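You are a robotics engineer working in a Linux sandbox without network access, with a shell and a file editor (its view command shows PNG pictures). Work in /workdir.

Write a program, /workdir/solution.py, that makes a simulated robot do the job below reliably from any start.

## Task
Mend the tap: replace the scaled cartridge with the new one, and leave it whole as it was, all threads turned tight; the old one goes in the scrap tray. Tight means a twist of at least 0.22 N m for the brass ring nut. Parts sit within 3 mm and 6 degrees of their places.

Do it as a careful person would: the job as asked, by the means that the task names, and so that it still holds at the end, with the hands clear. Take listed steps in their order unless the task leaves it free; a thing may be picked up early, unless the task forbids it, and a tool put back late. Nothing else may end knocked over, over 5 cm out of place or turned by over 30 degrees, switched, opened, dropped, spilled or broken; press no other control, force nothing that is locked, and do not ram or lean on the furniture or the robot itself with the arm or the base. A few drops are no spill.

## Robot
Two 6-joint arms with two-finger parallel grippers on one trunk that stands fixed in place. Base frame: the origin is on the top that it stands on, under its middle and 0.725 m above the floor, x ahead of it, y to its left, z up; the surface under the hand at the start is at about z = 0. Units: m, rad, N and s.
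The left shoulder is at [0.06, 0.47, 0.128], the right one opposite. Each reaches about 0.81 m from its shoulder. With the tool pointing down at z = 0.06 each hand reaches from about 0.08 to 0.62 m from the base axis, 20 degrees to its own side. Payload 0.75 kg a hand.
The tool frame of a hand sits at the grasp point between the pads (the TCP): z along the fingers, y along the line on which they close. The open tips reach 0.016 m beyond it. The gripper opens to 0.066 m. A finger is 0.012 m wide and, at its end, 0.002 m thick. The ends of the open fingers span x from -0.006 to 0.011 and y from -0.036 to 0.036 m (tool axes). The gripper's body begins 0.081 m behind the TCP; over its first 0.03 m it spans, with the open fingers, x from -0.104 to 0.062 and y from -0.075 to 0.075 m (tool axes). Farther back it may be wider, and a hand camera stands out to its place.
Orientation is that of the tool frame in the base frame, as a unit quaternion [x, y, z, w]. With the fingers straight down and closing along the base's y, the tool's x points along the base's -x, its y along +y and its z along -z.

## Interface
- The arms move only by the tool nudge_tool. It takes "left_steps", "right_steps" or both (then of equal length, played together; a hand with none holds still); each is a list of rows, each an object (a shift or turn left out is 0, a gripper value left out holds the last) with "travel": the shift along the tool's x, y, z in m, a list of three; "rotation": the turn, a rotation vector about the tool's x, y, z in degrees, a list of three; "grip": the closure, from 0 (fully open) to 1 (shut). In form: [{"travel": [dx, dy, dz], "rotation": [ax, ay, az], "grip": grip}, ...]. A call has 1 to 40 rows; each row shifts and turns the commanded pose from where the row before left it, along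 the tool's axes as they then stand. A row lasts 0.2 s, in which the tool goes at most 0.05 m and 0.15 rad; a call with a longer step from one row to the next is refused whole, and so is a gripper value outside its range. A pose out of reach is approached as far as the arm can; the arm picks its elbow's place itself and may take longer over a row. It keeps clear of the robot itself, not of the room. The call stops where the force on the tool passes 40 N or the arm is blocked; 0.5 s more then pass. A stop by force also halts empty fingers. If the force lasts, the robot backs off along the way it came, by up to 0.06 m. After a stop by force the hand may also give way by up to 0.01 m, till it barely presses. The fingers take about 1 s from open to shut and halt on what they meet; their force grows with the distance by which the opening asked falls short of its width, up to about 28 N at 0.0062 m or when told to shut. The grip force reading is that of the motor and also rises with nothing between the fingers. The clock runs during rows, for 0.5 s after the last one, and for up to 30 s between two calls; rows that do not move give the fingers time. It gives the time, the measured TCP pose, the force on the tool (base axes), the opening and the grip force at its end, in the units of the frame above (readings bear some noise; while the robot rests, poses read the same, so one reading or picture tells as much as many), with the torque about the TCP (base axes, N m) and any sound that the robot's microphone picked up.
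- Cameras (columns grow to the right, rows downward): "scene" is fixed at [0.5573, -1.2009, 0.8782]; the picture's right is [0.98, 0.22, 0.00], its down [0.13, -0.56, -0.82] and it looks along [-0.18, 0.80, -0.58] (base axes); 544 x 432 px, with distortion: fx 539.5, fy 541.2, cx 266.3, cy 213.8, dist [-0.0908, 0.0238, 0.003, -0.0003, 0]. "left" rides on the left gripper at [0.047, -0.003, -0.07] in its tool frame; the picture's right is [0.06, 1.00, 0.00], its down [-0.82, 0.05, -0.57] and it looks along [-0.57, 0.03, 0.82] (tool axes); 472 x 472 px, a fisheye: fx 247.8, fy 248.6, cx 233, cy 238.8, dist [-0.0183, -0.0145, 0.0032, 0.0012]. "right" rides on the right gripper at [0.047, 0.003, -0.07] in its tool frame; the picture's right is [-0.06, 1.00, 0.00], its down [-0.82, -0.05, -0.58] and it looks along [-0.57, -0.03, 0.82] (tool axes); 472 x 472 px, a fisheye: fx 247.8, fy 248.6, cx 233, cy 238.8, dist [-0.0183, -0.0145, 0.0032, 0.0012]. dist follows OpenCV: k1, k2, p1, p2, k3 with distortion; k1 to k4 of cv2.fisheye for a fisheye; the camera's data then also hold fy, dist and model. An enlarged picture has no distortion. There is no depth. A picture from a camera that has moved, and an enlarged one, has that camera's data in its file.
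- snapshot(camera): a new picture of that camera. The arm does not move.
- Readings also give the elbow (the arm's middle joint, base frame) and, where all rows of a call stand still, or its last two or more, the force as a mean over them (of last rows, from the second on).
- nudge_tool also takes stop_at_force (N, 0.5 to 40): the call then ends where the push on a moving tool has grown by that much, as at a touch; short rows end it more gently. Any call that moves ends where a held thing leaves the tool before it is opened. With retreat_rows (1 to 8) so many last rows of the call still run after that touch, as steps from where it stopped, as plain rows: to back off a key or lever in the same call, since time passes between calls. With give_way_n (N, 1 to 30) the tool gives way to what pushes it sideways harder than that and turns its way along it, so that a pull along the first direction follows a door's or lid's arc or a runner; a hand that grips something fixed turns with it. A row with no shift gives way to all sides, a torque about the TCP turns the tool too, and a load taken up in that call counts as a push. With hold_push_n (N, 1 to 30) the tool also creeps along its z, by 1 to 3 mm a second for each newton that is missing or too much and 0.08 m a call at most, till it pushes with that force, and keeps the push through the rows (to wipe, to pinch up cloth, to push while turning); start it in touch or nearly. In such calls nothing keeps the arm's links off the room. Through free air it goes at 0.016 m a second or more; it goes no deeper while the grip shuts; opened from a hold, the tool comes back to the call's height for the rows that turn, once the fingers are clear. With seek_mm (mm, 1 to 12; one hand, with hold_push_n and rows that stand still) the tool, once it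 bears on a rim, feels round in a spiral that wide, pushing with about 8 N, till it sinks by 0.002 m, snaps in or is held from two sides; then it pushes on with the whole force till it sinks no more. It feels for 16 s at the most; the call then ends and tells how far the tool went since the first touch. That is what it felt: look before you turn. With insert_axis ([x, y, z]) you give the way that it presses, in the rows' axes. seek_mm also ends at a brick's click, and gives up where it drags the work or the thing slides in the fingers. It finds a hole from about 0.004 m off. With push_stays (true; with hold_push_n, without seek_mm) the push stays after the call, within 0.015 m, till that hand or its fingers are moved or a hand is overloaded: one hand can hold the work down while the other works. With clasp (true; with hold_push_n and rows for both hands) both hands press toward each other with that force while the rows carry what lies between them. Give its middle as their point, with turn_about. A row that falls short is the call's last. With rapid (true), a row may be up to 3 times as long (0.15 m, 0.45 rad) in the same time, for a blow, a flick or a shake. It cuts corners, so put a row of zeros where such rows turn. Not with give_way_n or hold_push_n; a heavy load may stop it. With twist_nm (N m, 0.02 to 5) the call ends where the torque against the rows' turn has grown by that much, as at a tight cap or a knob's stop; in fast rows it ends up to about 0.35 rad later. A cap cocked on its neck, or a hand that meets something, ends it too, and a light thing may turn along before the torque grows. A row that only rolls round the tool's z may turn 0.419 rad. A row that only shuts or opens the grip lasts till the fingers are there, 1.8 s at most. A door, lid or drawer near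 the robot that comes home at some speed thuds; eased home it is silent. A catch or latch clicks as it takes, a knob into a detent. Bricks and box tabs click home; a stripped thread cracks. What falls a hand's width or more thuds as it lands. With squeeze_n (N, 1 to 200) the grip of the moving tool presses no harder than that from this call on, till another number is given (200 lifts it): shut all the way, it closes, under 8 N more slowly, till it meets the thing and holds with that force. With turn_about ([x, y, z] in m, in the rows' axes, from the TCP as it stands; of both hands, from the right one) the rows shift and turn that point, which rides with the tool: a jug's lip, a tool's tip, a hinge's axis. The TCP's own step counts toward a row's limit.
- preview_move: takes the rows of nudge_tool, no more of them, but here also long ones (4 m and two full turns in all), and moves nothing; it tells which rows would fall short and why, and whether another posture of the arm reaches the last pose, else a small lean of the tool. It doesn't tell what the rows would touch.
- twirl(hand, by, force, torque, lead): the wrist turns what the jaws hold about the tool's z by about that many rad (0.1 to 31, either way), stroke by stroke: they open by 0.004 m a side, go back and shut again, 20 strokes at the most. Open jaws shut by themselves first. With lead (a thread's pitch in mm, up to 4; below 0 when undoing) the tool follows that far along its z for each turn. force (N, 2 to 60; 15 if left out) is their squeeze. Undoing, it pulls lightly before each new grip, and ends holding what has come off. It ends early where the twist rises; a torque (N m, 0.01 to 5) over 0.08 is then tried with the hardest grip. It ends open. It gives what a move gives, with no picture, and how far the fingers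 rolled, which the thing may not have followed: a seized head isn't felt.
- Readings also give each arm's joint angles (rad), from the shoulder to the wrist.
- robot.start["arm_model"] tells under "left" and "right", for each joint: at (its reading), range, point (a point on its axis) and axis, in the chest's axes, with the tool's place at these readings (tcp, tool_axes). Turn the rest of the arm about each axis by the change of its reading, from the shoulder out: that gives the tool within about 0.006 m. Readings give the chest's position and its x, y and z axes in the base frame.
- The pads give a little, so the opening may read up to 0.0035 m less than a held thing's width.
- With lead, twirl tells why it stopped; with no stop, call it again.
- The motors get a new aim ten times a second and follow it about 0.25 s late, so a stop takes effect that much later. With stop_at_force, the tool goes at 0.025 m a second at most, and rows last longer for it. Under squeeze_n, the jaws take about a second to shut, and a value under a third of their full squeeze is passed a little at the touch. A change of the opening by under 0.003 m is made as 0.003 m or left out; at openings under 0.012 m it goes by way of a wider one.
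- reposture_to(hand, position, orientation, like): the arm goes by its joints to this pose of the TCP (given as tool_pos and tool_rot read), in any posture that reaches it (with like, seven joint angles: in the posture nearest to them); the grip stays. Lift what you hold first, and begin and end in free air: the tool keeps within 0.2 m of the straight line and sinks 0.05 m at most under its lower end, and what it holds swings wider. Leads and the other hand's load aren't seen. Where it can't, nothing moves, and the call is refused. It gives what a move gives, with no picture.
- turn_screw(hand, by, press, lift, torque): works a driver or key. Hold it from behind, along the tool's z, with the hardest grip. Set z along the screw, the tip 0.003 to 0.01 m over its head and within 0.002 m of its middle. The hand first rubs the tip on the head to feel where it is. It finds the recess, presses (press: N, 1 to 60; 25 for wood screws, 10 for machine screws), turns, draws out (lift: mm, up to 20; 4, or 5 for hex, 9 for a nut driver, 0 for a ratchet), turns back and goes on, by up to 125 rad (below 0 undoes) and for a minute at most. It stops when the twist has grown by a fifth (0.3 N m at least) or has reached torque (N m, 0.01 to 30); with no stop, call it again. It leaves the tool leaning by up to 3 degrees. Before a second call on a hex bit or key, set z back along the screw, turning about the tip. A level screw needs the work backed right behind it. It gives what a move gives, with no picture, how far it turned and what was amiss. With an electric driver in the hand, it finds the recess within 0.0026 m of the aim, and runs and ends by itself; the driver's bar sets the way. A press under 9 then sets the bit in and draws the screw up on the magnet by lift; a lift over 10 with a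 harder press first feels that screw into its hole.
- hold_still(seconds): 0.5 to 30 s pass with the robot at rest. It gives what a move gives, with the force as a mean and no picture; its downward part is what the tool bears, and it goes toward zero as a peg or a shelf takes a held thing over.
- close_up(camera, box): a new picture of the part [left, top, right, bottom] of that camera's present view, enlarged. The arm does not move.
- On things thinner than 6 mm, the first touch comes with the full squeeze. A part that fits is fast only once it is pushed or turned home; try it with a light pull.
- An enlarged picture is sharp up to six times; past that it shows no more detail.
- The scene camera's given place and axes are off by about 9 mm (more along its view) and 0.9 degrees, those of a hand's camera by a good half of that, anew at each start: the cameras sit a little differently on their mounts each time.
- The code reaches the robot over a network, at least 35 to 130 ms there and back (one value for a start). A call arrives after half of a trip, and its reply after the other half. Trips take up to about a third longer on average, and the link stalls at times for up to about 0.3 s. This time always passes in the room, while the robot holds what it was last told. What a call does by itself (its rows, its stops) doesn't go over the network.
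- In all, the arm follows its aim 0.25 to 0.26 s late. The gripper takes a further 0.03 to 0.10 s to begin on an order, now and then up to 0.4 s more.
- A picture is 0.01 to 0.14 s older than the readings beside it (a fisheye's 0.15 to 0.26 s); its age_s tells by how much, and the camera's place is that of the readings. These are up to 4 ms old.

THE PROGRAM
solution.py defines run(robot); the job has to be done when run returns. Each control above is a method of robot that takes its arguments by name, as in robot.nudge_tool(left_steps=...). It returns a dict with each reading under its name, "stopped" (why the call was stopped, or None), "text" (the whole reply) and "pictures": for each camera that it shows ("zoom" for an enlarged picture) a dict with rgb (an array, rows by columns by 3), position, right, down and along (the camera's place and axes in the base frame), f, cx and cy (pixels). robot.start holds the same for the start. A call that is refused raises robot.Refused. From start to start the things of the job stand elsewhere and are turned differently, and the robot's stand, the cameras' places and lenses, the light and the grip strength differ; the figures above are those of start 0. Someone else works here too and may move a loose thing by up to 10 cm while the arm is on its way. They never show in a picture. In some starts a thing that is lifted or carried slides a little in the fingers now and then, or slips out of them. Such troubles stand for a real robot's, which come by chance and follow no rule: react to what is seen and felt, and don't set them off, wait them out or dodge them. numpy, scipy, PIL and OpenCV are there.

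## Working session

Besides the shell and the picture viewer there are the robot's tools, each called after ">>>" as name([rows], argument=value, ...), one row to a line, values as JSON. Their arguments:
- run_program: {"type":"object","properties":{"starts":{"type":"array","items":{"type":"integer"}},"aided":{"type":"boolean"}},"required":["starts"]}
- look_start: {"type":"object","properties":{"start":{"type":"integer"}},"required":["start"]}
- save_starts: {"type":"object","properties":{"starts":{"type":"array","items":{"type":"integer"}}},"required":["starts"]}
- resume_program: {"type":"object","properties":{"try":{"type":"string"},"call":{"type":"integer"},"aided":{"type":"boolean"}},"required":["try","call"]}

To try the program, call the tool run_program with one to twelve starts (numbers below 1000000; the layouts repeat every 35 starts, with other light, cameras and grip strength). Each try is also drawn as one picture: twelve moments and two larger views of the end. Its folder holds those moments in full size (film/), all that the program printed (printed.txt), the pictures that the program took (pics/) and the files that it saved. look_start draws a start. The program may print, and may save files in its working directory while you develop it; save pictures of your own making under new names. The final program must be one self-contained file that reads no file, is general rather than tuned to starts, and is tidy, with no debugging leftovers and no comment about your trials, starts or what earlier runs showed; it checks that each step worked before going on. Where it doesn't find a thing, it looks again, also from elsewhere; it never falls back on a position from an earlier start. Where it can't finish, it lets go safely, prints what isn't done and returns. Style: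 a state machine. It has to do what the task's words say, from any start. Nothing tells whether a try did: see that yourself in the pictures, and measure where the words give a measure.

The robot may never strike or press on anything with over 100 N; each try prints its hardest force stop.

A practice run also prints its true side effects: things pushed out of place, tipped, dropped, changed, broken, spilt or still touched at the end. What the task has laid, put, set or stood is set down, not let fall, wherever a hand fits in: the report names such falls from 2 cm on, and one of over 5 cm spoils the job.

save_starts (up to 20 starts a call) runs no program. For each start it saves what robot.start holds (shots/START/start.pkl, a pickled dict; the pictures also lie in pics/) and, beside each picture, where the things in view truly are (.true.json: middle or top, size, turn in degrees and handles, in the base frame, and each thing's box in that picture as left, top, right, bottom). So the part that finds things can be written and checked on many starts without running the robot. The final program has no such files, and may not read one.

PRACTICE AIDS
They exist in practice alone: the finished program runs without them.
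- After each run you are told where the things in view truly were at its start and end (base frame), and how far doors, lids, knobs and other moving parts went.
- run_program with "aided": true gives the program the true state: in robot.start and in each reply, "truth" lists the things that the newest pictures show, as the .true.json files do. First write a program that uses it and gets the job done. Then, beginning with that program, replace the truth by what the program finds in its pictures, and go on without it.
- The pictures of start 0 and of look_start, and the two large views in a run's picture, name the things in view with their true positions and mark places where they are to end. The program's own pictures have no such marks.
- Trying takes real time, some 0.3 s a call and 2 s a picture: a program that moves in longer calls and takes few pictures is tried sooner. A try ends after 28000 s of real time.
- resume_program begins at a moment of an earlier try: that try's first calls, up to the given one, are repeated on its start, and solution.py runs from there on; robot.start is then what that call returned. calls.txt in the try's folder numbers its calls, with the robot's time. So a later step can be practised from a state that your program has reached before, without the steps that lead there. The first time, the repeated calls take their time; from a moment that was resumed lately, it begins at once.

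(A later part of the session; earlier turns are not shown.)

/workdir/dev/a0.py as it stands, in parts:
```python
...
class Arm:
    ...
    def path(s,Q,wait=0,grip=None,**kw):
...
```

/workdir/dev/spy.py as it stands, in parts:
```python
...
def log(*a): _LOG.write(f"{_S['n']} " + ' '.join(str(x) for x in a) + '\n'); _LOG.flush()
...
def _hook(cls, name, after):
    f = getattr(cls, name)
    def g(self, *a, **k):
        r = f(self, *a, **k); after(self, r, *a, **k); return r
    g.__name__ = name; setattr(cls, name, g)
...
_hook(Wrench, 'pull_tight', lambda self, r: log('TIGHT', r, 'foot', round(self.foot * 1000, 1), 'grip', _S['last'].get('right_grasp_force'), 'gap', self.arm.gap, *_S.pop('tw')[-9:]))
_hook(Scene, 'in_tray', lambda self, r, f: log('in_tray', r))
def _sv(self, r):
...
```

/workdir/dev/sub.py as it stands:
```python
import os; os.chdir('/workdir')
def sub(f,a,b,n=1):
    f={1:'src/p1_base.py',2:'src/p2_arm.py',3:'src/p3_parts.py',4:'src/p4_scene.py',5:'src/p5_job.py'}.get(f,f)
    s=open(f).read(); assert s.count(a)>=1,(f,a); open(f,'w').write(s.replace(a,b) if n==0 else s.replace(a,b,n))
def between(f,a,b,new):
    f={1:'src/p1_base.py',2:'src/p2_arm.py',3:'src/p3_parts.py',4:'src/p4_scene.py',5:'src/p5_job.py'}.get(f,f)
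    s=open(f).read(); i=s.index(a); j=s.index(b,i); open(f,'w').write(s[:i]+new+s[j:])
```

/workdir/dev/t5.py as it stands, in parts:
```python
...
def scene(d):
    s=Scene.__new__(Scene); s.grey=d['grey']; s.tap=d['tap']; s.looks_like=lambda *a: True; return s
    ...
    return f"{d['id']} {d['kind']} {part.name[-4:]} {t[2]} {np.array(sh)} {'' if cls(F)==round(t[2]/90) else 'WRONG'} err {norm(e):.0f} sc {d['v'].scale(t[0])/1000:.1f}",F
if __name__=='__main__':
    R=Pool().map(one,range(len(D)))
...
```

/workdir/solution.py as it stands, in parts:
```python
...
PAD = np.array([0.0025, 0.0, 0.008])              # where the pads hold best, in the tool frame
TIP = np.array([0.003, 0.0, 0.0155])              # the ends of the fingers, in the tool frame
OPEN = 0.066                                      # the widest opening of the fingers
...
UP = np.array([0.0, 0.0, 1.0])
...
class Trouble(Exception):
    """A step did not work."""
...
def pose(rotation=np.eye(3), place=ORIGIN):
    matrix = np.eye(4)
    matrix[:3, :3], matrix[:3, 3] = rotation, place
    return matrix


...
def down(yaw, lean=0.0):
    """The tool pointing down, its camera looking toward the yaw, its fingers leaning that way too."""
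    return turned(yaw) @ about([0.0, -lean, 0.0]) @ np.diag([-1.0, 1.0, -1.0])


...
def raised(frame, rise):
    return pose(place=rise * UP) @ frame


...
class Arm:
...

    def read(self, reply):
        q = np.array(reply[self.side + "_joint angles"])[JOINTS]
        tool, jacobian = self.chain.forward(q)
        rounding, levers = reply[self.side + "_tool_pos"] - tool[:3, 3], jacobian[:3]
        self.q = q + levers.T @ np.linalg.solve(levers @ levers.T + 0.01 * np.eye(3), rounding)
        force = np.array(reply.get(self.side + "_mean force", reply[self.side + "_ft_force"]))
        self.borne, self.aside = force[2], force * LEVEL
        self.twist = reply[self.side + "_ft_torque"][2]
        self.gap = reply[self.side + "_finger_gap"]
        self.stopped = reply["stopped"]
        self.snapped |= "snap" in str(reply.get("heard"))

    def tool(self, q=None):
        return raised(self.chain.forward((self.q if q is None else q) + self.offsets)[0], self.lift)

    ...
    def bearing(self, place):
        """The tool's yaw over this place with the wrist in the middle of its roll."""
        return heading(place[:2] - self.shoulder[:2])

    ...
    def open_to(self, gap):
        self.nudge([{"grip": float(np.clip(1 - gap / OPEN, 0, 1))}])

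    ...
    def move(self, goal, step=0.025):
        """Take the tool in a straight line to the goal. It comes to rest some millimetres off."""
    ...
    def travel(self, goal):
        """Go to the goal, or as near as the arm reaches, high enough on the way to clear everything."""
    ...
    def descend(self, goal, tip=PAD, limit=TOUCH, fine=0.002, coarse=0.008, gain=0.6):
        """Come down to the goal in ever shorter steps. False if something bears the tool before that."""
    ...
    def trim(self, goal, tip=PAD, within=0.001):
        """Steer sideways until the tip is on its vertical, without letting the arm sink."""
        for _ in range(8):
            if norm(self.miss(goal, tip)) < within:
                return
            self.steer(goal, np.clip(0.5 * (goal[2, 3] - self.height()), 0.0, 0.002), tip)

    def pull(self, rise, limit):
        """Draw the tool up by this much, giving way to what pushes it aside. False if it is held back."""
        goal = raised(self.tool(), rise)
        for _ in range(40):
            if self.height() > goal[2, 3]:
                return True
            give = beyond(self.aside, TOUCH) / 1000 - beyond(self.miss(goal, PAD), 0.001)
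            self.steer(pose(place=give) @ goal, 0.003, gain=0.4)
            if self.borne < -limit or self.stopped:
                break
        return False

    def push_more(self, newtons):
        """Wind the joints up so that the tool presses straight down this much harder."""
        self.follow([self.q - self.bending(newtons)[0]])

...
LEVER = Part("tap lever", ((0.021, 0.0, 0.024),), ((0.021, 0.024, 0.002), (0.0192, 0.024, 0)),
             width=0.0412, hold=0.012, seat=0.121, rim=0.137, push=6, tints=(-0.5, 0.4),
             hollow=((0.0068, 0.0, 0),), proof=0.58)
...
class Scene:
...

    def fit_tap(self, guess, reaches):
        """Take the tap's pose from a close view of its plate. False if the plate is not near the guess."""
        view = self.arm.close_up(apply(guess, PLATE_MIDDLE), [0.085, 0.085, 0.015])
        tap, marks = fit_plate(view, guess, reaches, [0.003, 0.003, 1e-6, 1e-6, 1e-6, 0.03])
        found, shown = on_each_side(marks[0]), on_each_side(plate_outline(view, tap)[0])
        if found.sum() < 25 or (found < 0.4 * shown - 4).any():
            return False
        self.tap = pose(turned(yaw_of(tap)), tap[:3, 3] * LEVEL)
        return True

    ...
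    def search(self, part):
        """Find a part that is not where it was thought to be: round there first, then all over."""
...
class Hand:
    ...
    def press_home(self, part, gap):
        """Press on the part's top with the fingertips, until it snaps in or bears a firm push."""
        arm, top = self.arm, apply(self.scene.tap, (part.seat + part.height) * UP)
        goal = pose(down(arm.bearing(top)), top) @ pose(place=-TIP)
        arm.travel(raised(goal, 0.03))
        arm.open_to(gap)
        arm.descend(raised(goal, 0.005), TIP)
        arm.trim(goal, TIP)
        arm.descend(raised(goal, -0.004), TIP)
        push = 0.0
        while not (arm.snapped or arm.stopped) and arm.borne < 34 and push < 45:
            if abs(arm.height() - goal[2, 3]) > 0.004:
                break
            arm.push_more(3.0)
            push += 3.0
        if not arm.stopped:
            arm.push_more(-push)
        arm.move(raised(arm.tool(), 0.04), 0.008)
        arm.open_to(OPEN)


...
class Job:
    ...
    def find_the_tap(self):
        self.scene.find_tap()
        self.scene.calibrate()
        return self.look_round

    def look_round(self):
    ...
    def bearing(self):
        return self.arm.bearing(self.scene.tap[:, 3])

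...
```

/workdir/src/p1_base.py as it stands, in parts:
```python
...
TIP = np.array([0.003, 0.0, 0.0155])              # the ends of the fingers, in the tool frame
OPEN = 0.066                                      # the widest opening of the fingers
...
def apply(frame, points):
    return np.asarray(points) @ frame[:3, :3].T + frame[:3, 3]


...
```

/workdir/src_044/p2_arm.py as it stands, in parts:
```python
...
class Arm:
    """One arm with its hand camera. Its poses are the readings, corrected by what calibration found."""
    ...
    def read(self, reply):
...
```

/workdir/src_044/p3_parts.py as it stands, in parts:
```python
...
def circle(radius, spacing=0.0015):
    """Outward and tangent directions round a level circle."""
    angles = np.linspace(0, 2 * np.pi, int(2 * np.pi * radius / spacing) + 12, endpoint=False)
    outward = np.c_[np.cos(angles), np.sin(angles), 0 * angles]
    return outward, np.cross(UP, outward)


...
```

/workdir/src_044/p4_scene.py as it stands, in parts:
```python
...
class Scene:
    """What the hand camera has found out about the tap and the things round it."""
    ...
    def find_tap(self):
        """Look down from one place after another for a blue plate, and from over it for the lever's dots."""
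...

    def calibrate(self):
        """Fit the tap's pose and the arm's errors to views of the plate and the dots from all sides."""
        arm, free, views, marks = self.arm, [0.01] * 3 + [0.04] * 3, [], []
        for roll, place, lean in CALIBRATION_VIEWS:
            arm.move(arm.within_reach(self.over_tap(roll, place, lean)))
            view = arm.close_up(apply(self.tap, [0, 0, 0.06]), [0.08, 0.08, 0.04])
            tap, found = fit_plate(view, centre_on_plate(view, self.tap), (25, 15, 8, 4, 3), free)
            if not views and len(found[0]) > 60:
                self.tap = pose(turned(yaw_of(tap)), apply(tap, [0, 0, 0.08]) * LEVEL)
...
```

View /workdir/pics/u121.png

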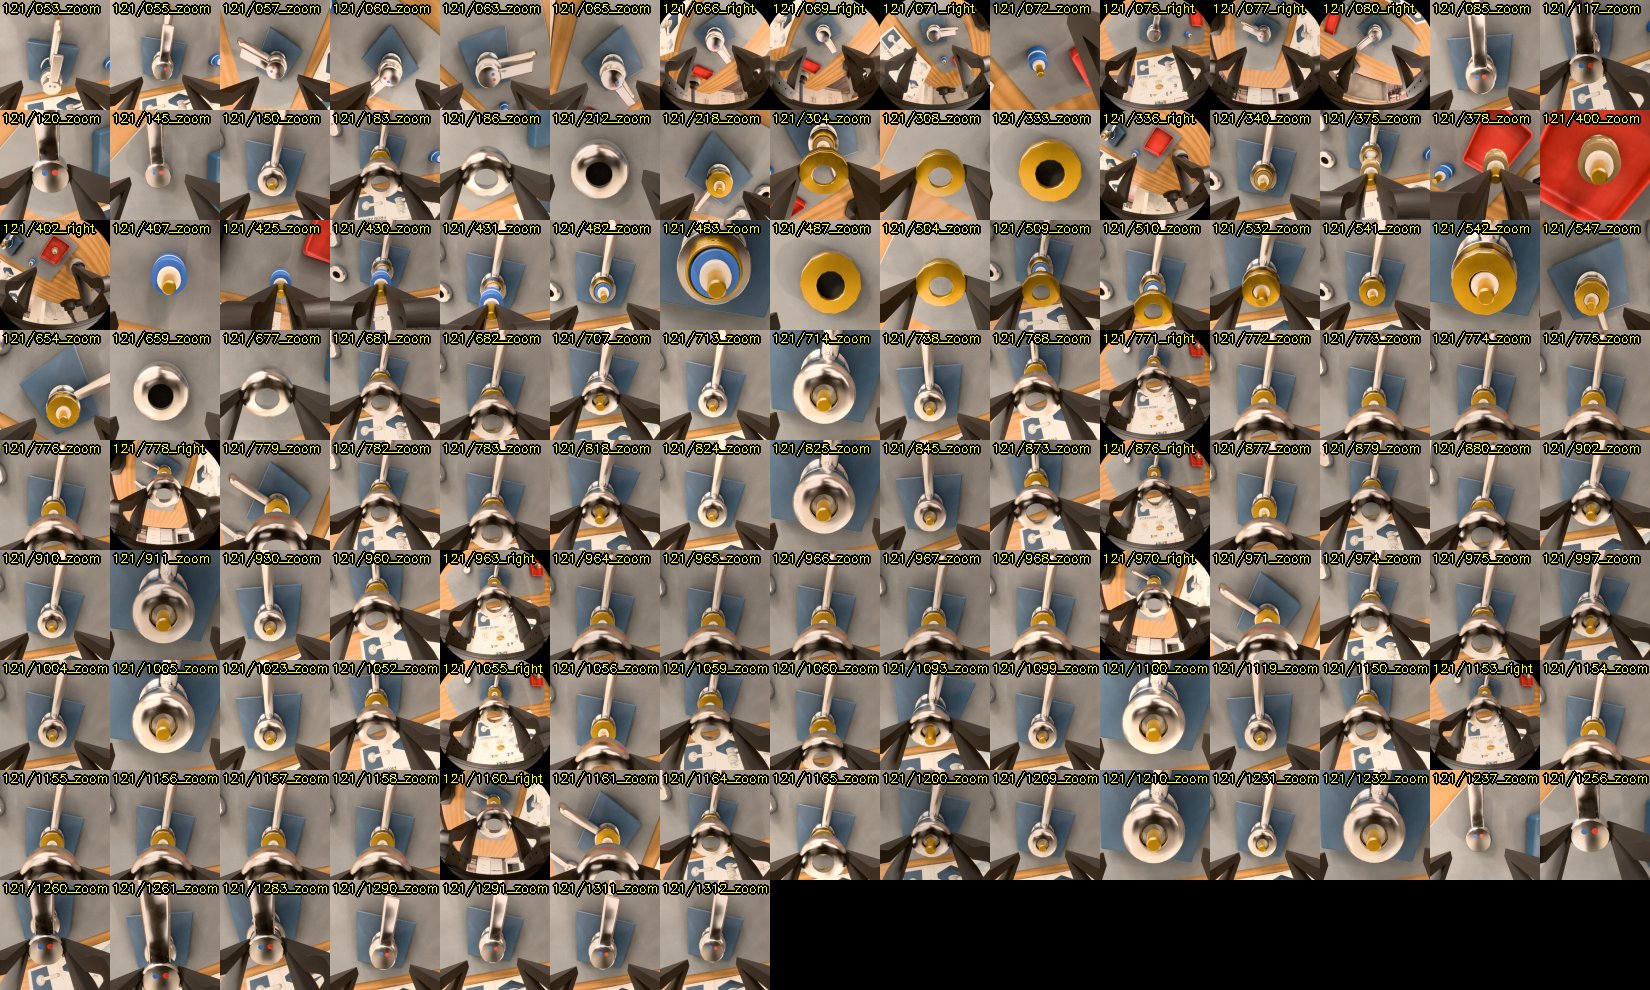

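```bash
cd /workdir && tools/mk; cat tools/tr | head -30
```

```text
#!/usr/bin/env python
# tr RUN START from to [step]: pad place about the tap in (radial, tangential, z) mm, force in the same axes
import sys
exec(open('/workdir/dev/off.py').read())
T,W=pickle.load(open(f'/workdir/runs/{sys.argv[1]}_start{sys.argv[2]}/trace.pkl','rb'))
for d in T[int(sys.argv[3])-1:int(sys.argv[4]):int((sys.argv+[1])[5])]:
    if 'tool' not in d: print(d['n'],d['name']); continue
    if d['name']=='hold_still': continue
    r=d['r']; p=apply(d['tool'],[0,0,.008]); A=turned(heading(p-[.06,-.47,0])); p=(p-d['tap'][:3,3])@A*1000; f=np.array(r.get('right_mean force',r['right_ft_force']))@A
    fn=[x for x in d['fn'] if x not in('g','f','_st','nudge','follow','run')][-2:]
    print(d['n'],'/'.join(x[:6] for x in fn),'%.1f %.1f %.1f'%tuple(p),'F %.0f %.0f %.0f'%tuple(f),'tz%.0f'%(100*r['right_ft_torque'][2]),'r%.0f'%np.degrees(d['q'][5]),'g%.1f'%(1000*r['right_finger_gap']))
```

>>> run_program(starts=[121], aided=true)

```text
start 121: the program ran to its end; ended at 1149 s after 754 calls; force stops 0; side effects: none; picture: runs/047_start121/film.png
truly, at the start (base frame, m): mixer tap body middle [0.323, -0.27, 0.06], turned -66.0 degrees; new cartridge middle [0.249, -0.086, 0.044], turned -167.0 degrees; chrome dome middle [0.352, -0.257, 0.109], turned -66.0 degrees; tap lever middle [0.327, -0.268, 0.133], turned -66.0 degrees; scrap tray top [0.112, -0.119, 0.016], turned -45.0 degrees; utility room door lever middle [0.416, 0.479, 0.296], turned to -0.0 degrees (shut 0.0, open 40.0); plumbing board middle [0.324, -0.259, 0.006], turned -45.0 degrees; utility room door middle [0.613, 0.69, 0.274], turned to 88.0 degrees (shut 0.0, open 100.0); scrap tray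 middle [0.112, -0.119, 0.025], turned -45.0 degrees; tap leaflet middle [0.532, -0.044, 0.133], turned -43.0 degrees
truly, at the end (base frame, m): mixer tap body middle [0.322, -0.27, 0.06], turned -67.0 degrees; new cartridge middle [0.351, -0.258, 0.105], turned 165.0 degrees; chrome dome middle [0.351, -0.258, 0.109], turned -69.0 degrees; tap lever middle [0.326, -0.269, 0.133], turned -66.0 degrees; scaled cartridge middle [0.111, -0.12, 0.048], turned -20.0 degrees; scrap tray top [0.111, -0.119, 0.016], turned -45.0 degrees; utility room door lever middle [0.416, 0.479, 0.296], turned to -0.0 degrees (shut 0.0, open 40.0); plumbing board middle [0.324, -0.26, 0.006], turned -45.0 degrees; utility room door middle [0.613, 0.69, 0.274], turned to 88.0 degrees (shut 0.0, open 100.0); scrap tray middle [0.111, -0.119, 0.025], turned -45.0 degrees; tap leaflet middle [0.532, -0.044, 0.133], turned -43.0 degrees
truly, parts that move: utility room door lever turns from 0 (shut) to 40 (open) degrees: -0 at the start, -0 to -0 on the way, -0 at the end; utility room door turns from 0 (shut) to 100 (open) degrees: 88 at the start, 88 to 88 on the way, 88 at the end
The tap is mended, and the scaled cartridge is in the scrap tray.
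```

```bash
cd /workdir && grep -E "calib|TROUBLE|HEARD|touch| tap " runs/047_start121/log.txt | cut -c1-130 | tail -32; grep calib runs/047_start121/log.txt; cat > dev/t18.py <<'E'
import sys,glob
exec(open('/workdir/dev/off.py').read())
out=[]
for f in sorted(glob.glob('/workdir/runs/04[0479]_start*/trace.pkl')):
    T,W=pickle.load(open(f,'rb')); s=f.split('/')[3][-3:]
    for top,g in ((.120,.03),(.145,0)):
        P=[d for d in T if 'press_home' in d['fn'] and 'tool' in d and abs(d['r']['right_finger_gap']-g)<.008]
        z=[(apply(d['tool'],TIP)[2]-top)*1000 for d in P]
        k=[i for i,d in enumerate(P) if 'push_more' in d['fn']]
        sn=[i for i,d in enumerate(P) if 'snap' in str(d['r'].get('heard'))]
        if k and sn: s+=' | %.1f>%.1f n%d F%.0f'%(z[k[0]-1],z[sn[0]],sn[0]-k[0]+1,P[sn[0]-1]['r']['right_ft_force'][2])
        else: s+=' | -'
    out.append(s)
for i in range(0,len(out),2): print('    '.join(out[i:i+2]))
E
python dev/t18.py
```

```text
145  touch tip [  52.1 -152.4   12.1] fz 11.13
158 tap True [63 61 63 61] [-0.4 -0.1] 0.0 err [ 1.1 -0. ]
254  touch tip [ -11.8 -243.9   11.7] fz 14.13
269 tap True [51 76 51 76] [-0.4  0. ] -0.0 err [1.  0.2]
320  touch tip [-164.4  224.9   17.8] fz 13.48
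357 tap True [39 76 39 76] [-0.5 -0. ] -0.0 err [1. 0.]
394  touch tip [ 0.5  0.  73.4] fz 17.16
406 tap True [48 76 48 76] [-0.6 -0.2] -0.0 err [ 0.9 -0.2]
433 tap True [32 67 32 67] [-0.5  0.1] -0.0 err [0.9 0.2]
457  touch tip [  1.6   0.1 107.5] fz 7.01
464  touch tip [ -0.7  -0.2 102.9] fz 11.52
471 tap True [42 76 42 76] [-0.8 -0.2] -0.0 err [ 0.8 -0.2]
477 tap True [61 76 62 76] [-0.5 -0.1] -0.0 err [ 1. -0.]
580 tap True [43 43 43 43] [-0.9  0.2] -0.1 err [0.5 0.1]
607 tap True [29 57 29 57] [-1.  -0.1] -0.1 err [ 0.5 -0.2]
639  touch tip [ 0.5  0.4 98.9] fz 10.02
648 tap True [44 76 44 76] [-1.  -0.3] -0.1 err [0.6 0.7]
660  touch tip [  0.5   0.1 122.1] fz 7.93
665 HEARD snap fz 16.6
670 tap True [41 76 41 76] [-1.2 -0.1] -0.1 err [0.4 0.7]
676 locate tap lever [ -52.2 -151.7   11.3] yaw -13.7 0.86 err [ 2.2  0.8 -0.7] tilt 0/0
693 hand tap lever [ 2.4 -0.  20.6] d [ 0.3 -0.  -0.3] [0.  1.2 0.2] 0.86 0.0411 err [ 2.   0.7 -0.1] tilt 3/2
697 hand tap lever [ 2.5  0.2 20.7] d [0.2 0.3 0.1] [0.  0.1 0.2] 0.91 0.0411 err [0.1 0.4 0.7] tilt 1/2
698 tap True [25 76 30 76] [-1.1 -0. ] -0.1 err [0.4 0.8]
719  touch tip [  0.7   0.4 121.9] fz 12.11
720 hand tap lever [ 2.5 -0.1 20.9] d [ 0.  -0.3  0.1] [-0.   1.  -0.2] 0.88 0.0411 err [ 0.7 -0.3 -0.2] tilt 1/0
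729 tap True [50 76 50 76] [-1.1 -0. ] -0.1 err [ 0.4 -0.2]
730 locate tap lever [  0.4   0.2 121.2] yaw -0.0 0.74 err [ 0.6  0.9 -0.8] tilt 0/0
742  touch tip [ -0.3  -0.4 146.7] fz 9.12
747 HEARD snap fz 27.3
752 tap True [50 76 50 76] [-0.8 -0.2] -0.1 err [ 0.7 -0.2]
753 locate tap lever [  0.3  -0.1 120.8] yaw 0.0 0.75 err [ 1.   0.6 -0.2] tilt 0/0
25 calib [ 351.3 -256.7] -66.5 lift -0.3 [ 0.  -0.1  0.4  0.   1.3] [ 3.6  1.4 -6.6]
t58 | 2.2>1.0 n6 F20 | 2.0>0.9 n5 F19    t60 | 1.3>0.2 n4 F14 | 1.3>-0.1 n4 F17
t67 | 0.6>-0.4 n6 F20 | 0.4>-0.8 n6 F17    t68 | 0.9>-0.2 n5 F20 | 1.1>-0.4 n5 F19
t69 | 1.1>0.1 n5 F17 | 1.2>-0.1 n6 F19    t70 | 1.5>0.3 n5 F15 | 1.4>-0.1 n6 F22
t71 | 2.2>1.1 n6 F21 | 2.2>1.1 n6 F23    t72 | - | -
t73 | 1.0>-0.2 n4 F15 | 0.8>-0.2 n4 F18    t74 | 1.5>0.6 n4 F17 | 1.6>0.3 n5 F18
t76 | 0.2>-0.9 n4 F19 | -0.1>-0.9 n6 F19    t77 | 1.4>0.3 n3 F15 | 1.5>0.1 n6 F19
t90 | 2.4>1.4 n5 F19 | 2.3>1.4 n6 F20    t91 | 2.4>1.3 n4 F15 | 2.4>1.0 n6 F16
t92 | 2.3>0.6 n5 F20 | 2.0>0.4 n6 F23    t93 | 2.7>1.7 n4 F16 | 2.6>1.3 n7 F23
t94 | 1.5>0.5 n5 F19 | 1.3>0.1 n5 F18    t95 | 0.9>-0.1 n5 F20 | 0.8>-0.2 n5 F22
t96 | 1.1>0.1 n4 F18 | 0.9>-0.4 n4 F20    t97 | 2.4>1.4 n7 F20 | 2.2>1.2 n6 F21
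t98 | 1.8>0.9 n6 F16 | 1.6>0.6 n6 F24    t99 | -1.0>-1.7 n4 F16 | -1.0>-2.0 n5 F16
121 | 2.1>1.0 n5 F18 | 1.7>0.8 n5 F18
```

```bash
cd /workdir && python - <<'E'
L=[l.split() for l in open('runs/046_start121/calls.txt')]
t=[float(l[1]) for l in L]; n=[l[3] for l in L]
segs=[];cur=[]
for i in range(1,len(L)):
    if n[i] in('close_up','snapshot'):
        if cur: segs.append((i-len(cur),cur))
        cur=[]
    else: cur.append(round(t[i]-t[i-1],1))
for i,c in segs:
    if i>640 and 15<=len(c)<=23: print(i,*c)
E
cat dev/off.py; cat runs/046_start121/pics/009_zoom.json | head -c 700; ls runs/046_start121/pics/*.png | sort -V | head -31 | xargs -n1 basename | tr '\n' ' '; ls shots | tr '\n' ' '
```

```text
658 1.2 1.2 1.4 1.3 1.5 1.3 1.4 1.4 1.4 1.3 1.4 1.4 1.4 1.4 1.4 1.3 1.2 2.2 1.2 0.8 1.4 1.6 1.3
767 1.2 1.3 1.4 1.4 1.4 1.3 1.4 1.4 1.4 1.4 1.4 1.2 2.1 1.3 0.8 1.6 1.6 1.4
821 1.8 1.4 1.3 1.4 1.4 1.4 1.4 1.4 1.3 1.4 1.4 1.4 1.4 1.3 1.4 1.4 1.4 1.4 1.3 1.4
851 1.2 1.4 1.3 1.4 1.4 1.4 1.4 1.4 1.3 1.4 1.4 1.2 2.2 1.1 0.8 1.6 1.6 1.4
914 1.4 1.4 1.4 1.3 1.4 1.4 1.4 1.4 1.3 1.4 1.4 1.4 1.4 1.3 1.4 1.4 1.3 1.4 1.4 1.4 1.4
943 1.2 1.2 1.4 1.4 1.3 1.4 1.4 1.4 1.4 1.4 1.1 2.2 1.2 0.8 1.4 1.6 1.4
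1037 1.2 1.2 1.3 1.4 1.4 1.4 1.4 1.4 1.3 1.4 1.4 1.2 2.2 1.2 0.7 1.4 1.6 1.4
1145 1.2 1.2 1.4 1.4 1.4 1.3 1.4 1.4 1.4 1.3 1.4 1.2 1.2 1.2 1.1 1.2 1.2 2.2 1.2 1.1
1172 0.9 1.3 1.4 1.4 1.4 1.3 1.4 1.4 1.4 1.4 1.4 1.3 1.4 1.4 1.4 1.7 2.1
1195 1.4 1.4 1.4 1.3 1.4 1.4 1.4 1.4 1.4 1.3 1.4 1.4 1.4 1.4 1.4 1.4 1.3 1.4 1.4 1.4 1.4
1225 1.2 1.6 1.4 1.3 1.4 1.4 1.4 1.4 1.3 1.4 1.2 1.2 1.2 1.1 1.2 1.2 2.2 1.6 1.2
exec(open('/workdir/src/p1_base.py').read()); exec(open('/workdir/src/p3_parts.py').read())
import pickle,json,types
np.set_printoptions(precision=2,suppress=True,linewidth=200)
def mk(pic,cam,tool,gap): return View(pic,types.SimpleNamespace(q=None,part=None,grasp=None,gap=gap,tool=lambda:tool,mount=inv(tool)@cam))
def draw(v,part,F,size=400,txt=''):
    h,w=v.rgb.shape[:2]; k=size/max(h,w); im=np.zeros((size,size,3),np.uint8); r=cv2.resize(v.rgb.astype(np.uint8)[...,::-1],None,fx=k,fy=k,interpolation=cv2.INTER_CUBIC); im[:r.shape[0],:r.shape[1]]=r[:size,:size]
    if F is not None:
        for u in (v.project(apply(F,outline(part,v,F)[0]))+.5)*k-.5: cv2.circle(im,(int(u[0]*16),int(u[1]*16)),12,(255,0,255),-1,cv2.LINE_AA,4)
    cv2.putText(im,txt,(2,14),0,.45,(0,0,0),3); cv2.putText(im,txt,(2,14),0,.45,(0,255,255),1); return im
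def sheet(ims,n,f='/workdir/pics/a.png'):
    ims=list(ims)
    while len(ims)%n: ims.append(0*ims[0])
    cv2.imwrite(f,np.vstack([np.hstack(ims[i:i+n]) for i in range(0,len(ims),n)]))
import glob
PARTS={x.name:x for x in (OLD,NEW,NUT,DOME,LEVER)}
def views(pat,part=None,kinds=('locate','hand')):
    for f in sorted(glob.glob(f'/workdir/runs/{pat}/views.pkl')):
        for d in pickle.load(open(f,'rb')):
            if d['kind'] in kinds and (part is None or d['part']==part.name):
                p=dict(d['pic']); p['rgb']=cv2.imdecode(p['rgb'],1); d['id']=f.split('/')[-2].replace('_start','/')+':%d'%d['n']
                d['v']=mk(p,d['tool']@d['mount'],d['tool'],d['gap']); F=d.get('res')
                d['F']=None if F is None else d['tool']@F if d['kind']=='hand' else F
                if d['guess'] is not None: d['G']=d['tool']@d['guess'] if d['kind']=='hand' else d['guess']
                yield d
000_left.png 000_right.png 000_scene.png 002_right.png 004_right.png 005_zoom.png 008_zoom.png 010_zoom.png 013_zoom.png 015_zoom.png 018_zoom.png 020_zoom.png 022_zoom.png 025_zoom.png 028_zoom.png 030_zoom.png 037_right.png 039_right.png 040_zoom.png 042_zoom.png 045_zoom.png 048_zoom.png 050_zoom.png 053_zoom.png 055_zoom.png 057_zoom.png 060_zoom.png 063_zoom.png 065_zoom.png 066_right.png 069_right.png 0 1 10 11 12 13 14 15 16 17 18 19 2 20 21 22 23 24 25 26 27 28 29 3 30 31 32 33 34 4 5 6 7 8 9 cat: runs/046_start121/pics/009_zoom.json: No such file or directory
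```

>>> save_starts(starts=[121])

```text
shots/121: start.pkl, pics/000_scene.true.json, pics/000_right.true.json, pics/000_left.true.json
```

```bash
cd /workdir && head -c 600 runs/046_start121/pics/008_zoom.json; echo; cat > dev/cal.py <<'E'
# offline replay of calibration from a run's pics
import glob,json,pickle,types,re,sys
for f in sorted(glob.glob('/workdir/src/p*.py')): exec(open(f).read())
np.set_printoptions(precision=1,suppress=True,linewidth=200)
def load(f):
    d=json.load(open(f[:-4]+'.json')); d['rgb']=cv2.imread(f)[...,::-1].copy(); return d
class Fake:
    def __init__(s,run,start,skip=0):
        s.start=pickle.load(open(f'/workdir/shots/{start}/start.pkl','rb'))
        s.fs=sorted(glob.glob(f'/workdir/runs/{run}_start{start}/pics/*.png'),key=lambda f:int(f.split('/')[-1].split('_')[0]))[3+skip:]
    def snapshot(s,**k): return {'pictures':{'right':load(s.fs.pop(0))}}
    def close_up(s,**k): return {'pictures':{'zoom':load(s.fs.pop(0))}}
Arm.move=Arm.travel=lambda *a,**k:None
def replay(run,start,skip=0):
    a=Arm(Fake(run,start,skip),'right'); s=Scene(a); s.find_tap(); loc={}
    def tr(fr,ev,arg):
        if fr.f_code.co_name=='calibrate' and ev=='return': loc.update(fr.f_locals)
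    sys.setprofile(tr)
    try: s.calibrate(); ok=True
    except Trouble: ok=False
    sys.setprofile(None)
    return ok,s,loc
if __name__=='__main__':
    for k,(run,skip) in enumerate((('046',0),('046',13),('047',0))):
        ok,s,l=replay(run,121,skip); x=l['x']
        print(ok,s.tap[:2,3]*1000,'lift %.1f'%(x[3]*1000),np.degrees(x[4:9]),x[9:]*1000,[int(a.sum()) for a in l['agreed']],[len(a) for a in l['agreed']])
        if k<2:
            ims=[] if k==0 else ims
            for v,m in zip(l['views'],l['marks']):
                kk=300/max(v.rgb.shape[:2]); r=cv2.resize(v.rgb.astype(np.uint8)[...,::-1],None,fx=kk,fy=kk); im=np.zeros((300,300,3),np.uint8); im[:r.shape[0],:r.shape[1]]=r[:300,:300]
                for u in m[1]*kk: cv2.circle(im,(int(u[0]),int(u[1])),1,(0,255,255),-1)
                ims.append(im)
    cv2.imwrite('/workdir/pics/a.png',np.vstack([np.hstack(ims[i:i+5]) for i in range(0,20,5)]))
E
python dev/cal.py
```

```text
{"position": [0.3158, -0.2811, 0.3207], "right": [-0.5412, 0.8409, 0.0016], "down": [0.6891, 0.4424, 0.5739], "along": [0.4819, 0.3118, -0.8189], "f": 353.2, "cx": 229.3, "cy": 429.9, "age_s": 0.228}
False [ 351.3 -256.6] lift -3.4 [ 0.  -0.5  0.5  0.5  1.5] [ 3.9  1.  -7.4  2.7  2.4  0.7] [156, 116, 110, 170, 155, 141, 130, 140, 133, 12] [156, 116, 110, 170, 155, 141, 130, 140, 133, 146]
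True [ 352.2 -256. ] lift 3.3 [ 0.2  0.   0.4 -0.3  1.4] [ 4.   1.5 -4.3  2.5  4.   0.7] [159, 103, 110, 170, 155, 141, 136, 143, 132, 147] [159, 103, 110, 170, 155, 141, 136, 143, 132, 147]
True [ 351.3 -256.7] lift -0.3 [ 0.  -0.1  0.4  0.   1.3] [ 3.8  1.2 -6.4  1.7  3.2  0.6] [156, 124, 112, 170, 155, 142, 134, 122, 133, 144] [156, 124, 112, 170, 155, 142, 134, 143, 133, 144]
```

View /workdir/pics/a.png

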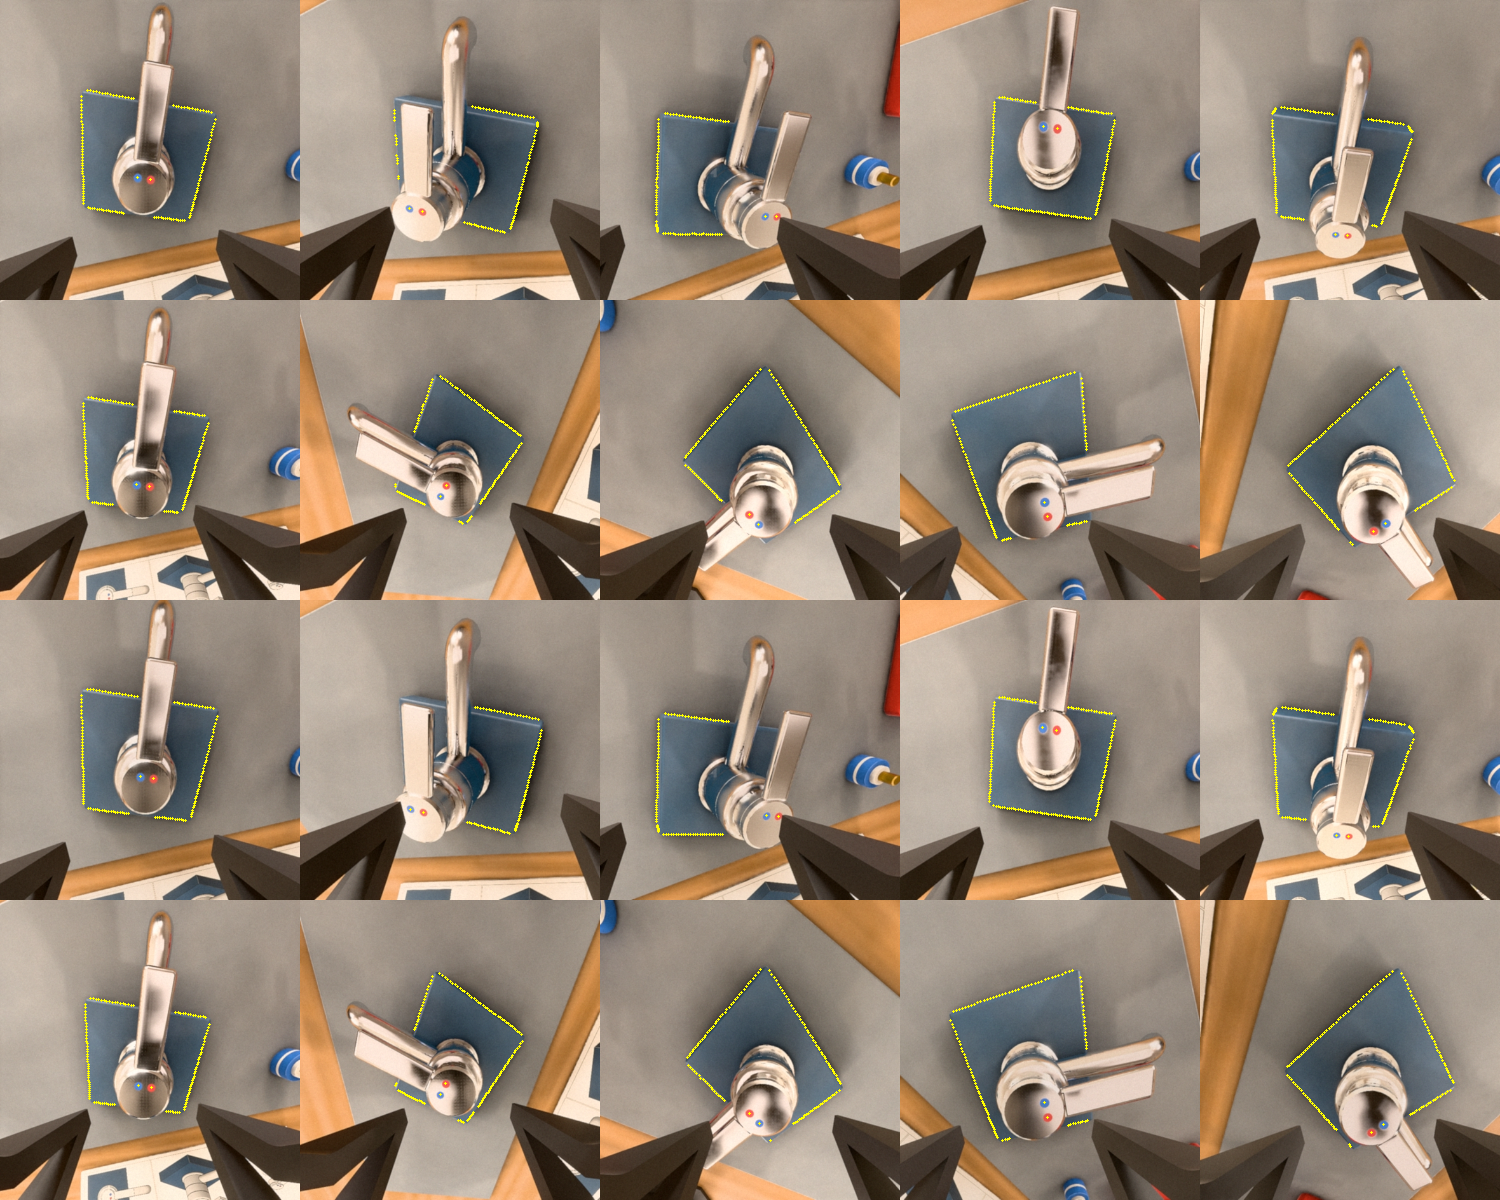

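```bash
cd /workdir; python - <<'E'
import glob,re,numpy as np
R=[]
for f in sorted(glob.glob('/workdir/runs/04[047]_start*/log.txt')):
    z=[[float(v) for v in re.search(r'\[(.*)\]',l).group(1).split()] for l in open(f) if 'touch tip' in l]
    far=[p[2] for p in z if np.hypot(*p[:2])>80]; top=[p[2] for p in z if p[2]>142]
    if len(far)==4 and len(top)==1: R.append([top[0]-145]+list(np.array(far)-[12,12,12,16]))
R=np.array(R); np.set_printoptions(precision=2,suppress=True); print(len(R),R.mean(0),R.std(0),(R-R[:,:1]).std(0))
E
python - <<'E'
import sys; sys.path.insert(0,'/workdir/dev')
from sub import *
sub(1,"TIP = np.array([0.003, 0.0, 0.0155])              #","TIP = np.array([0.003, 0.0, 0.016])               #")
sub(2,"""    def read(self, reply):
""","""    def lengthen(self, extra):
        \"\"\"Take on that the fingers, pointing down, lie this much lower under the camera than was thought.\"\"\"
        self.lift, self.mount = self.lift - extra, raised(self.mount, -extra)

    def read(self, reply):
""")
sub(2,"""    def pull(self, rise, limit):
""","""    def touch(self, point, gap):
        \"\"\"Bring the fingertips, this far apart, lightly down onto a surface at the point. False if they meet none.\"\"\"
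        goal = pose(down(self.bearing(point)), point) @ pose(place=-TIP)
        self.travel(raised(goal, 0.03))
        self.open_to(gap)
        self.descend(raised(goal, 0.006), TIP)
        self.trim(goal, TIP)
        return not self.descend(raised(goal, -0.006), TIP, coarse=0.002)

    def above(self, point):
        \"\"\"How much higher than the point the fingertips are.\"\"\"
        return apply(self.tool(), TIP)[2] - point[2]

    def pull(self, rise, limit):
""")
sub(4,"""    def fit_tap(self, guess, reaches):
""","""    def feel_height(self):
        \"\"\"The views give the camera's height better than the fingertips': take that from a touch on the lever.\"\"\"
        arm, top = self.arm, self.top_of(LEVER)
        if not arm.touch(top, 0.0) or abs(arm.above(top)) > 0.006:
            raise Trouble("the top of the tap was not felt where it was seen")
        arm.lengthen(arm.above(top))
        arm.move(raised(arm.tool(), 0.04), 0.008)

    def top_of(self, part):
        \"\"\"The middle of the part's top when it is in its place.\"\"\"
        return apply(self.tap, (part.seat + part.height) * UP)

    def fit_tap(self, guess, reaches):
""")
between(5,"        arm, top = self.arm, apply(self.scene.tap, (part.seat + part.height) * UP)","        if not arm.stopped:\n            arm.push_more(-push)","""        arm, top, push = self.arm, self.scene.top_of(part), 0.0
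        arm.touch(top, gap)
        while not (arm.snapped or arm.stopped) and arm.borne < 34 and push < 45 and abs(arm.above(top)) < 0.005:
            arm.push_more(3.0)
            push += 3.0
""")
sub(5,"""        self.scene.calibrate()
""","""        self.scene.calibrate()
        self.scene.feel_height()
""")
sub('dev/spy.py',"_hook(Scene, 'in_tray'","_hook(Arm, 'lengthen', lambda self, r, d: log('FELT', round(d * 1000, 1), self.borne))\n_hook(Scene, 'in_tray'")
E
tools/mk final; tools/lint; tools/mk; sed -i "s/04\[0479\]_start/'+sys.argv[1]+'_start/" dev/t18.py
```

```text
21 [ 1.33 -0.59  0.24  0.54  0.21] [0.84 0.59 0.61 1.01 1.21] [0.   0.96 0.98 1.24 1.35]
```

```bash
cd /workdir && python - <<'E'
import sys; sys.path.insert(0,'/workdir/dev')
from sub import *
sub(2,"""    def above(self, point):
""","""    def withdraw(self):
        \"\"\"Lift the fingertips off what they touch, and open them.\"\"\"
        self.move(raised(self.tool(), 0.04), 0.008)
        self.open_to(OPEN)

    def above(self, point):
""")
sub(4,"""        arm.move(raised(arm.tool(), 0.04), 0.008)

    def top_of""","""        arm.withdraw()

    def top_of""")
sub(5,"""        arm.move(raised(arm.tool(), 0.04), 0.008)
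        arm.open_to(OPEN)

""","""        arm.withdraw()

""")
E
tools/mk final; tools/lint; tools/mk; diff -r src src_044 | grep -c '^[<>]'; grep -n -A13 "def press_home" src/p5_job.py
```

```text
54
333:    def press_home(self, part, gap):
334-        """Press on the part's top with the fingertips, until it snaps in or bears a firm push."""
335-        arm, top, push = self.arm, self.scene.top_of(part), 0.0
336-        arm.touch(top, gap)
337-        while not (arm.snapped or arm.stopped) and arm.borne < 34 and push < 45 and abs(arm.above(top)) < 0.005:
338-            arm.push_more(3.0)
339-            push += 3.0
340-        if not arm.stopped:
341-            arm.push_more(-push)
342-        arm.withdraw()
343-
344-
345-class Wrench:
346-    """Turns the ring nut with the fingers, stroke by stroke."""
```

>>> run_program(starts=[121,99,97,91], aided=true)

```text
start 121: the program ran to its end; ended at 1358 s after 885 calls; force stops 0; side effects: none; picture: runs/049_start121/film.png
truly, at the start (base frame, m): mixer tap body middle [0.323, -0.27, 0.06], turned -66.0 degrees; new cartridge middle [0.249, -0.086, 0.044], turned -167.0 degrees; chrome dome middle [0.352, -0.257, 0.109], turned -66.0 degrees; tap lever middle [0.327, -0.268, 0.133], turned -66.0 degrees; scrap tray top [0.112, -0.119, 0.016], turned -45.0 degrees; utility room door lever middle [0.416, 0.479, 0.296], turned to -0.0 degrees (shut 0.0, open 40.0); plumbing board middle [0.324, -0.259, 0.006], turned -45.0 degrees; utility room door middle [0.613, 0.69, 0.274], turned to 88.0 degrees (shut 0.0, open 100.0); scrap tray middle [0.112, -0.119, 0.025], turned -45.0 degrees; tap leaflet middle [0.532, -0.044, 0.133], turned -43.0 degrees
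truly, at the end (base frame, m): mixer tap body middle [0.322, -0.27, 0.06], turned -67.0 degrees; new cartridge middle [0.351, -0.258, 0.105], turned 117.0 degrees; chrome dome middle [0.351, -0.258, 0.109], turned -68.0 degrees; tap lever middle [0.326, -0.269, 0.133], turned -66.0 degrees; scaled cartridge middle [0.112, -0.119, 0.048], turned -20.0 degrees; scrap tray top [0.111, -0.119, 0.016], turned -45.0 degrees; utility room door lever middle [0.416, 0.479, 0.296], turned to -0.0 degrees (shut 0.0, open 40.0); plumbing board middle [0.324, -0.26, 0.006], turned -45.0 degrees; utility room door middle [0.613, 0.69, 0.274], turned to 88.0 degrees (shut 0.0, open 100.0); scrap tray middle [0.111, -0.119, 0.025], turned -45.0 degrees; tap leaflet middle [0.532, -0.044, 0.133], turned -43.0 degrees
truly, parts that move: utility room door lever turns from 0 (shut) to 40 (open) degrees: -0 at the start, -0 to -0 on the way, -0 at the end; utility room door turns from 0 (shut) to 100 (open) degrees: 88 at the start, 88 to 88 on the way, 88 at the end
The tap is mended, and the scaled cartridge is in the scrap tray.

start 99: the program ran to its end; ended at 1225 s after 794 calls; force stops 0; side effects: none; picture: runs/049_start99/film.png
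truly, at the start (base frame, m): mixer tap body middle [0.272, -0.204, 0.06], turned -43.0 degrees; new cartridge middle [0.356, -0.01, 0.044], turned 38.0 degrees; chrome dome middle [0.293, -0.181, 0.109], turned -43.0 degrees; tap lever middle [0.275, -0.201, 0.133], turned -43.0 degrees; scrap tray top [0.256, 0.073, 0.016], turned -89.0 degrees; plumbing board middle [0.312, -0.175, 0.006], turned -89.0 degrees; tap leaflet middle [0.6, -0.167, 0.133], turned -90.0 degrees
truly, at the end (base frame, m): mixer tap body middle [0.271, -0.204, 0.06], turned -43.0 degrees; new cartridge middle [0.293, -0.181, 0.105], turned 39.0 degrees; chrome dome middle [0.293, -0.181, 0.109], turned -44.0 degrees; tap lever middle [0.274, -0.201, 0.133], turned -43.0 degrees; scaled cartridge middle [0.257, 0.073, 0.048], turned -27.0 degrees; scrap tray top [0.256, 0.073, 0.016], turned -89.0 degrees; plumbing board middle [0.312, -0.175, 0.006], turned -89.0 degrees; tap leaflet middle [0.6, -0.167, 0.133], turned -90.0 degrees; scrap tray middle [0.256, 0.073, 0.025], turned -89.0 degrees
The tap is mended, and the scaled cartridge is in the scrap tray.

start 97: the program ran to its end; ended at 1166 s after 781 calls; force stops 0; side effects: none; picture: runs/049_start97/film.png
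truly, at the start (base frame, m): mixer tap body middle [0.191, -0.034, 0.06], turned -93.0 degrees; new cartridge middle [0.318, 0.092, 0.044], turned 128.0 degrees; chrome dome middle [0.222, -0.036, 0.109], turned -93.0 degrees; tap lever middle [0.195, -0.034, 0.133], turned -93.0 degrees; scrap tray top [0.182, 0.169, 0.016], turned -117.0 degrees; scrap tray middle [0.182, 0.169, 0.025], turned -117.0 degrees; plumbing board middle [0.281, -0.013, 0.006], turned -85.0 degrees; tap leaflet middle [0.579, -0.078, 0.133], turned -90.0 degrees
truly, at the end (base frame, m): mixer tap body middle [0.191, -0.035, 0.06], turned -93.0 degrees; new cartridge middle [0.222, -0.037, 0.105], turned 131.0 degrees; chrome dome middle [0.222, -0.037, 0.109], turned -95.0 degrees; tap lever middle [0.195, -0.036, 0.133], turned -92.0 degrees; scaled cartridge middle [0.18, 0.165, 0.048], turned -84.0 degrees; scrap tray top [0.182, 0.168, 0.016], turned -117.0 degrees; plumbing board middle [0.281, -0.013, 0.006], turned -85.0 degrees; scrap tray middle [0.182, 0.168, 0.025], turned -117.0 degrees; tap leaflet middle [0.579, -0.078, 0.133], turned -90.0 degrees
The tap is mended, and the scaled cartridge is in the scrap tray.

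start 91: the program ran to its end; ended at 1215 s after 782 calls; force stops 0; side effects: none; picture: runs/049_start91/film.png
truly, at the start (base frame, m): mixer tap body middle [0.301, -0.079, 0.06], turned -49.0 degrees; new cartridge middle [0.348, 0.114, 0.044], turned 84.0 degrees; chrome dome middle [0.325, -0.058, 0.109], turned -49.0 degrees; tap lever middle [0.305, -0.075, 0.133], turned -49.0 degrees; scrap tray top [0.2, 0.155, 0.016], turned -81.0 degrees; scrap tray middle [0.2, 0.155, 0.025], turned -81.0 degrees; plumbing board middle [0.292, -0.001, 0.006], turned -88.0 degrees; tap leaflet middle [0.584, -0.101, 0.133], turned -92.0 degrees
truly, at the end (base frame, m): mixer tap body middle [0.301, -0.079, 0.06], turned -49.0 degrees; new cartridge middle [0.325, -0.058, 0.105], turned 76.0 degrees; chrome dome middle [0.325, -0.058, 0.109], turned -49.0 degrees; tap lever middle [0.305, -0.076, 0.133], turned -49.0 degrees; scaled cartridge middle [0.201, 0.152, 0.048], turned -27.0 degrees; scrap tray top [0.2, 0.154, 0.016], turned -81.0 degrees; plumbing board middle [0.292, -0.001, 0.006], turned -88.0 degrees; tap leaflet middle [0.584, -0.101, 0.133], turned -92.0 degrees; scrap tray middle [0.2, 0.154, 0.025], turned -81.0 degrees
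The tap is mended, and the scaled cartridge is in the scrap tray.
```

```bash
cd /workdir; python dev/t18.py 049; grep -E "FELT|TROUBLE|TIGHT" runs/049_*/log.txt | cut -c6-150
```

```text
121 | 31.4>0.1 n6 F20 | 35.1>0.0 n5 F17    t91 | 3.6>0.3 n5 F16 | 27.7>-0.1 n4 F16
t97 | 35.4>0.2 n6 F22 | 35.4>0.0 n6 F21    t99 | - | 5.3>-0.2 n6 F19
049_start121/log.txt:40 FELT -0.1 7.29
049_start121/log.txt:367 TROUBLE stopped in row 6 (right hand): the held thing left the tool; the commanded pose is now the measured one gap 0.0
049_start121/log.txt:709 TIGHT True foot 99.0 grip 32.8 gap 0.0474 148:10 149:11 147:12 -151:-12 -150:-12 -151:-12 -51:-13 -51:63
049_start91/log.txt:39 FELT 0.5 7.7
049_start91/log.txt:592 TIGHT True foot 99.0 grip 30.4 gap 0.0474 151:11 152:11 151:12 -147:-10 -148:-11 -147:-11 -48:-11 -48:54
049_start97/log.txt:39 FELT 1.2 7.86
049_start97/log.txt:602 TIGHT True foot 99.0 grip 33.0 gap 0.0473 149:10 149:9 149:8 -150:-11 -149:-10 -150:-11 -50:-11 -49:61
049_start99/log.txt:42 FELT -2.0 10.04
049_start99/log.txt:367 TROUBLE the new cartridge was not where it had been gap 0.0658
049_start99/log.txt:613 TIGHT True foot 99.0 grip 32.7 gap 0.0473 153:8 153:8 153:6 -146:-6 -145:-8 -146:-9 -47:-7 -46:60
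```

```bash
cd /workdir && grep -E "HEARD|SEEK" runs/049_start99/log.txt | tail -4; tools/mk final; tools/lint; cp -r src src_050; cp solution.py final_050.py; md5sum solution.py
```

```text
496  SEEK -> [ -0.6   0.4 103.3]
670 HEARD snap fz 3.6
670  SEEK -> [ 0.1  0.3 97.3]
787 HEARD snap fz 26.4
4782c9cf5f68ef82cae2ab1428da5eaa  solution.py
```

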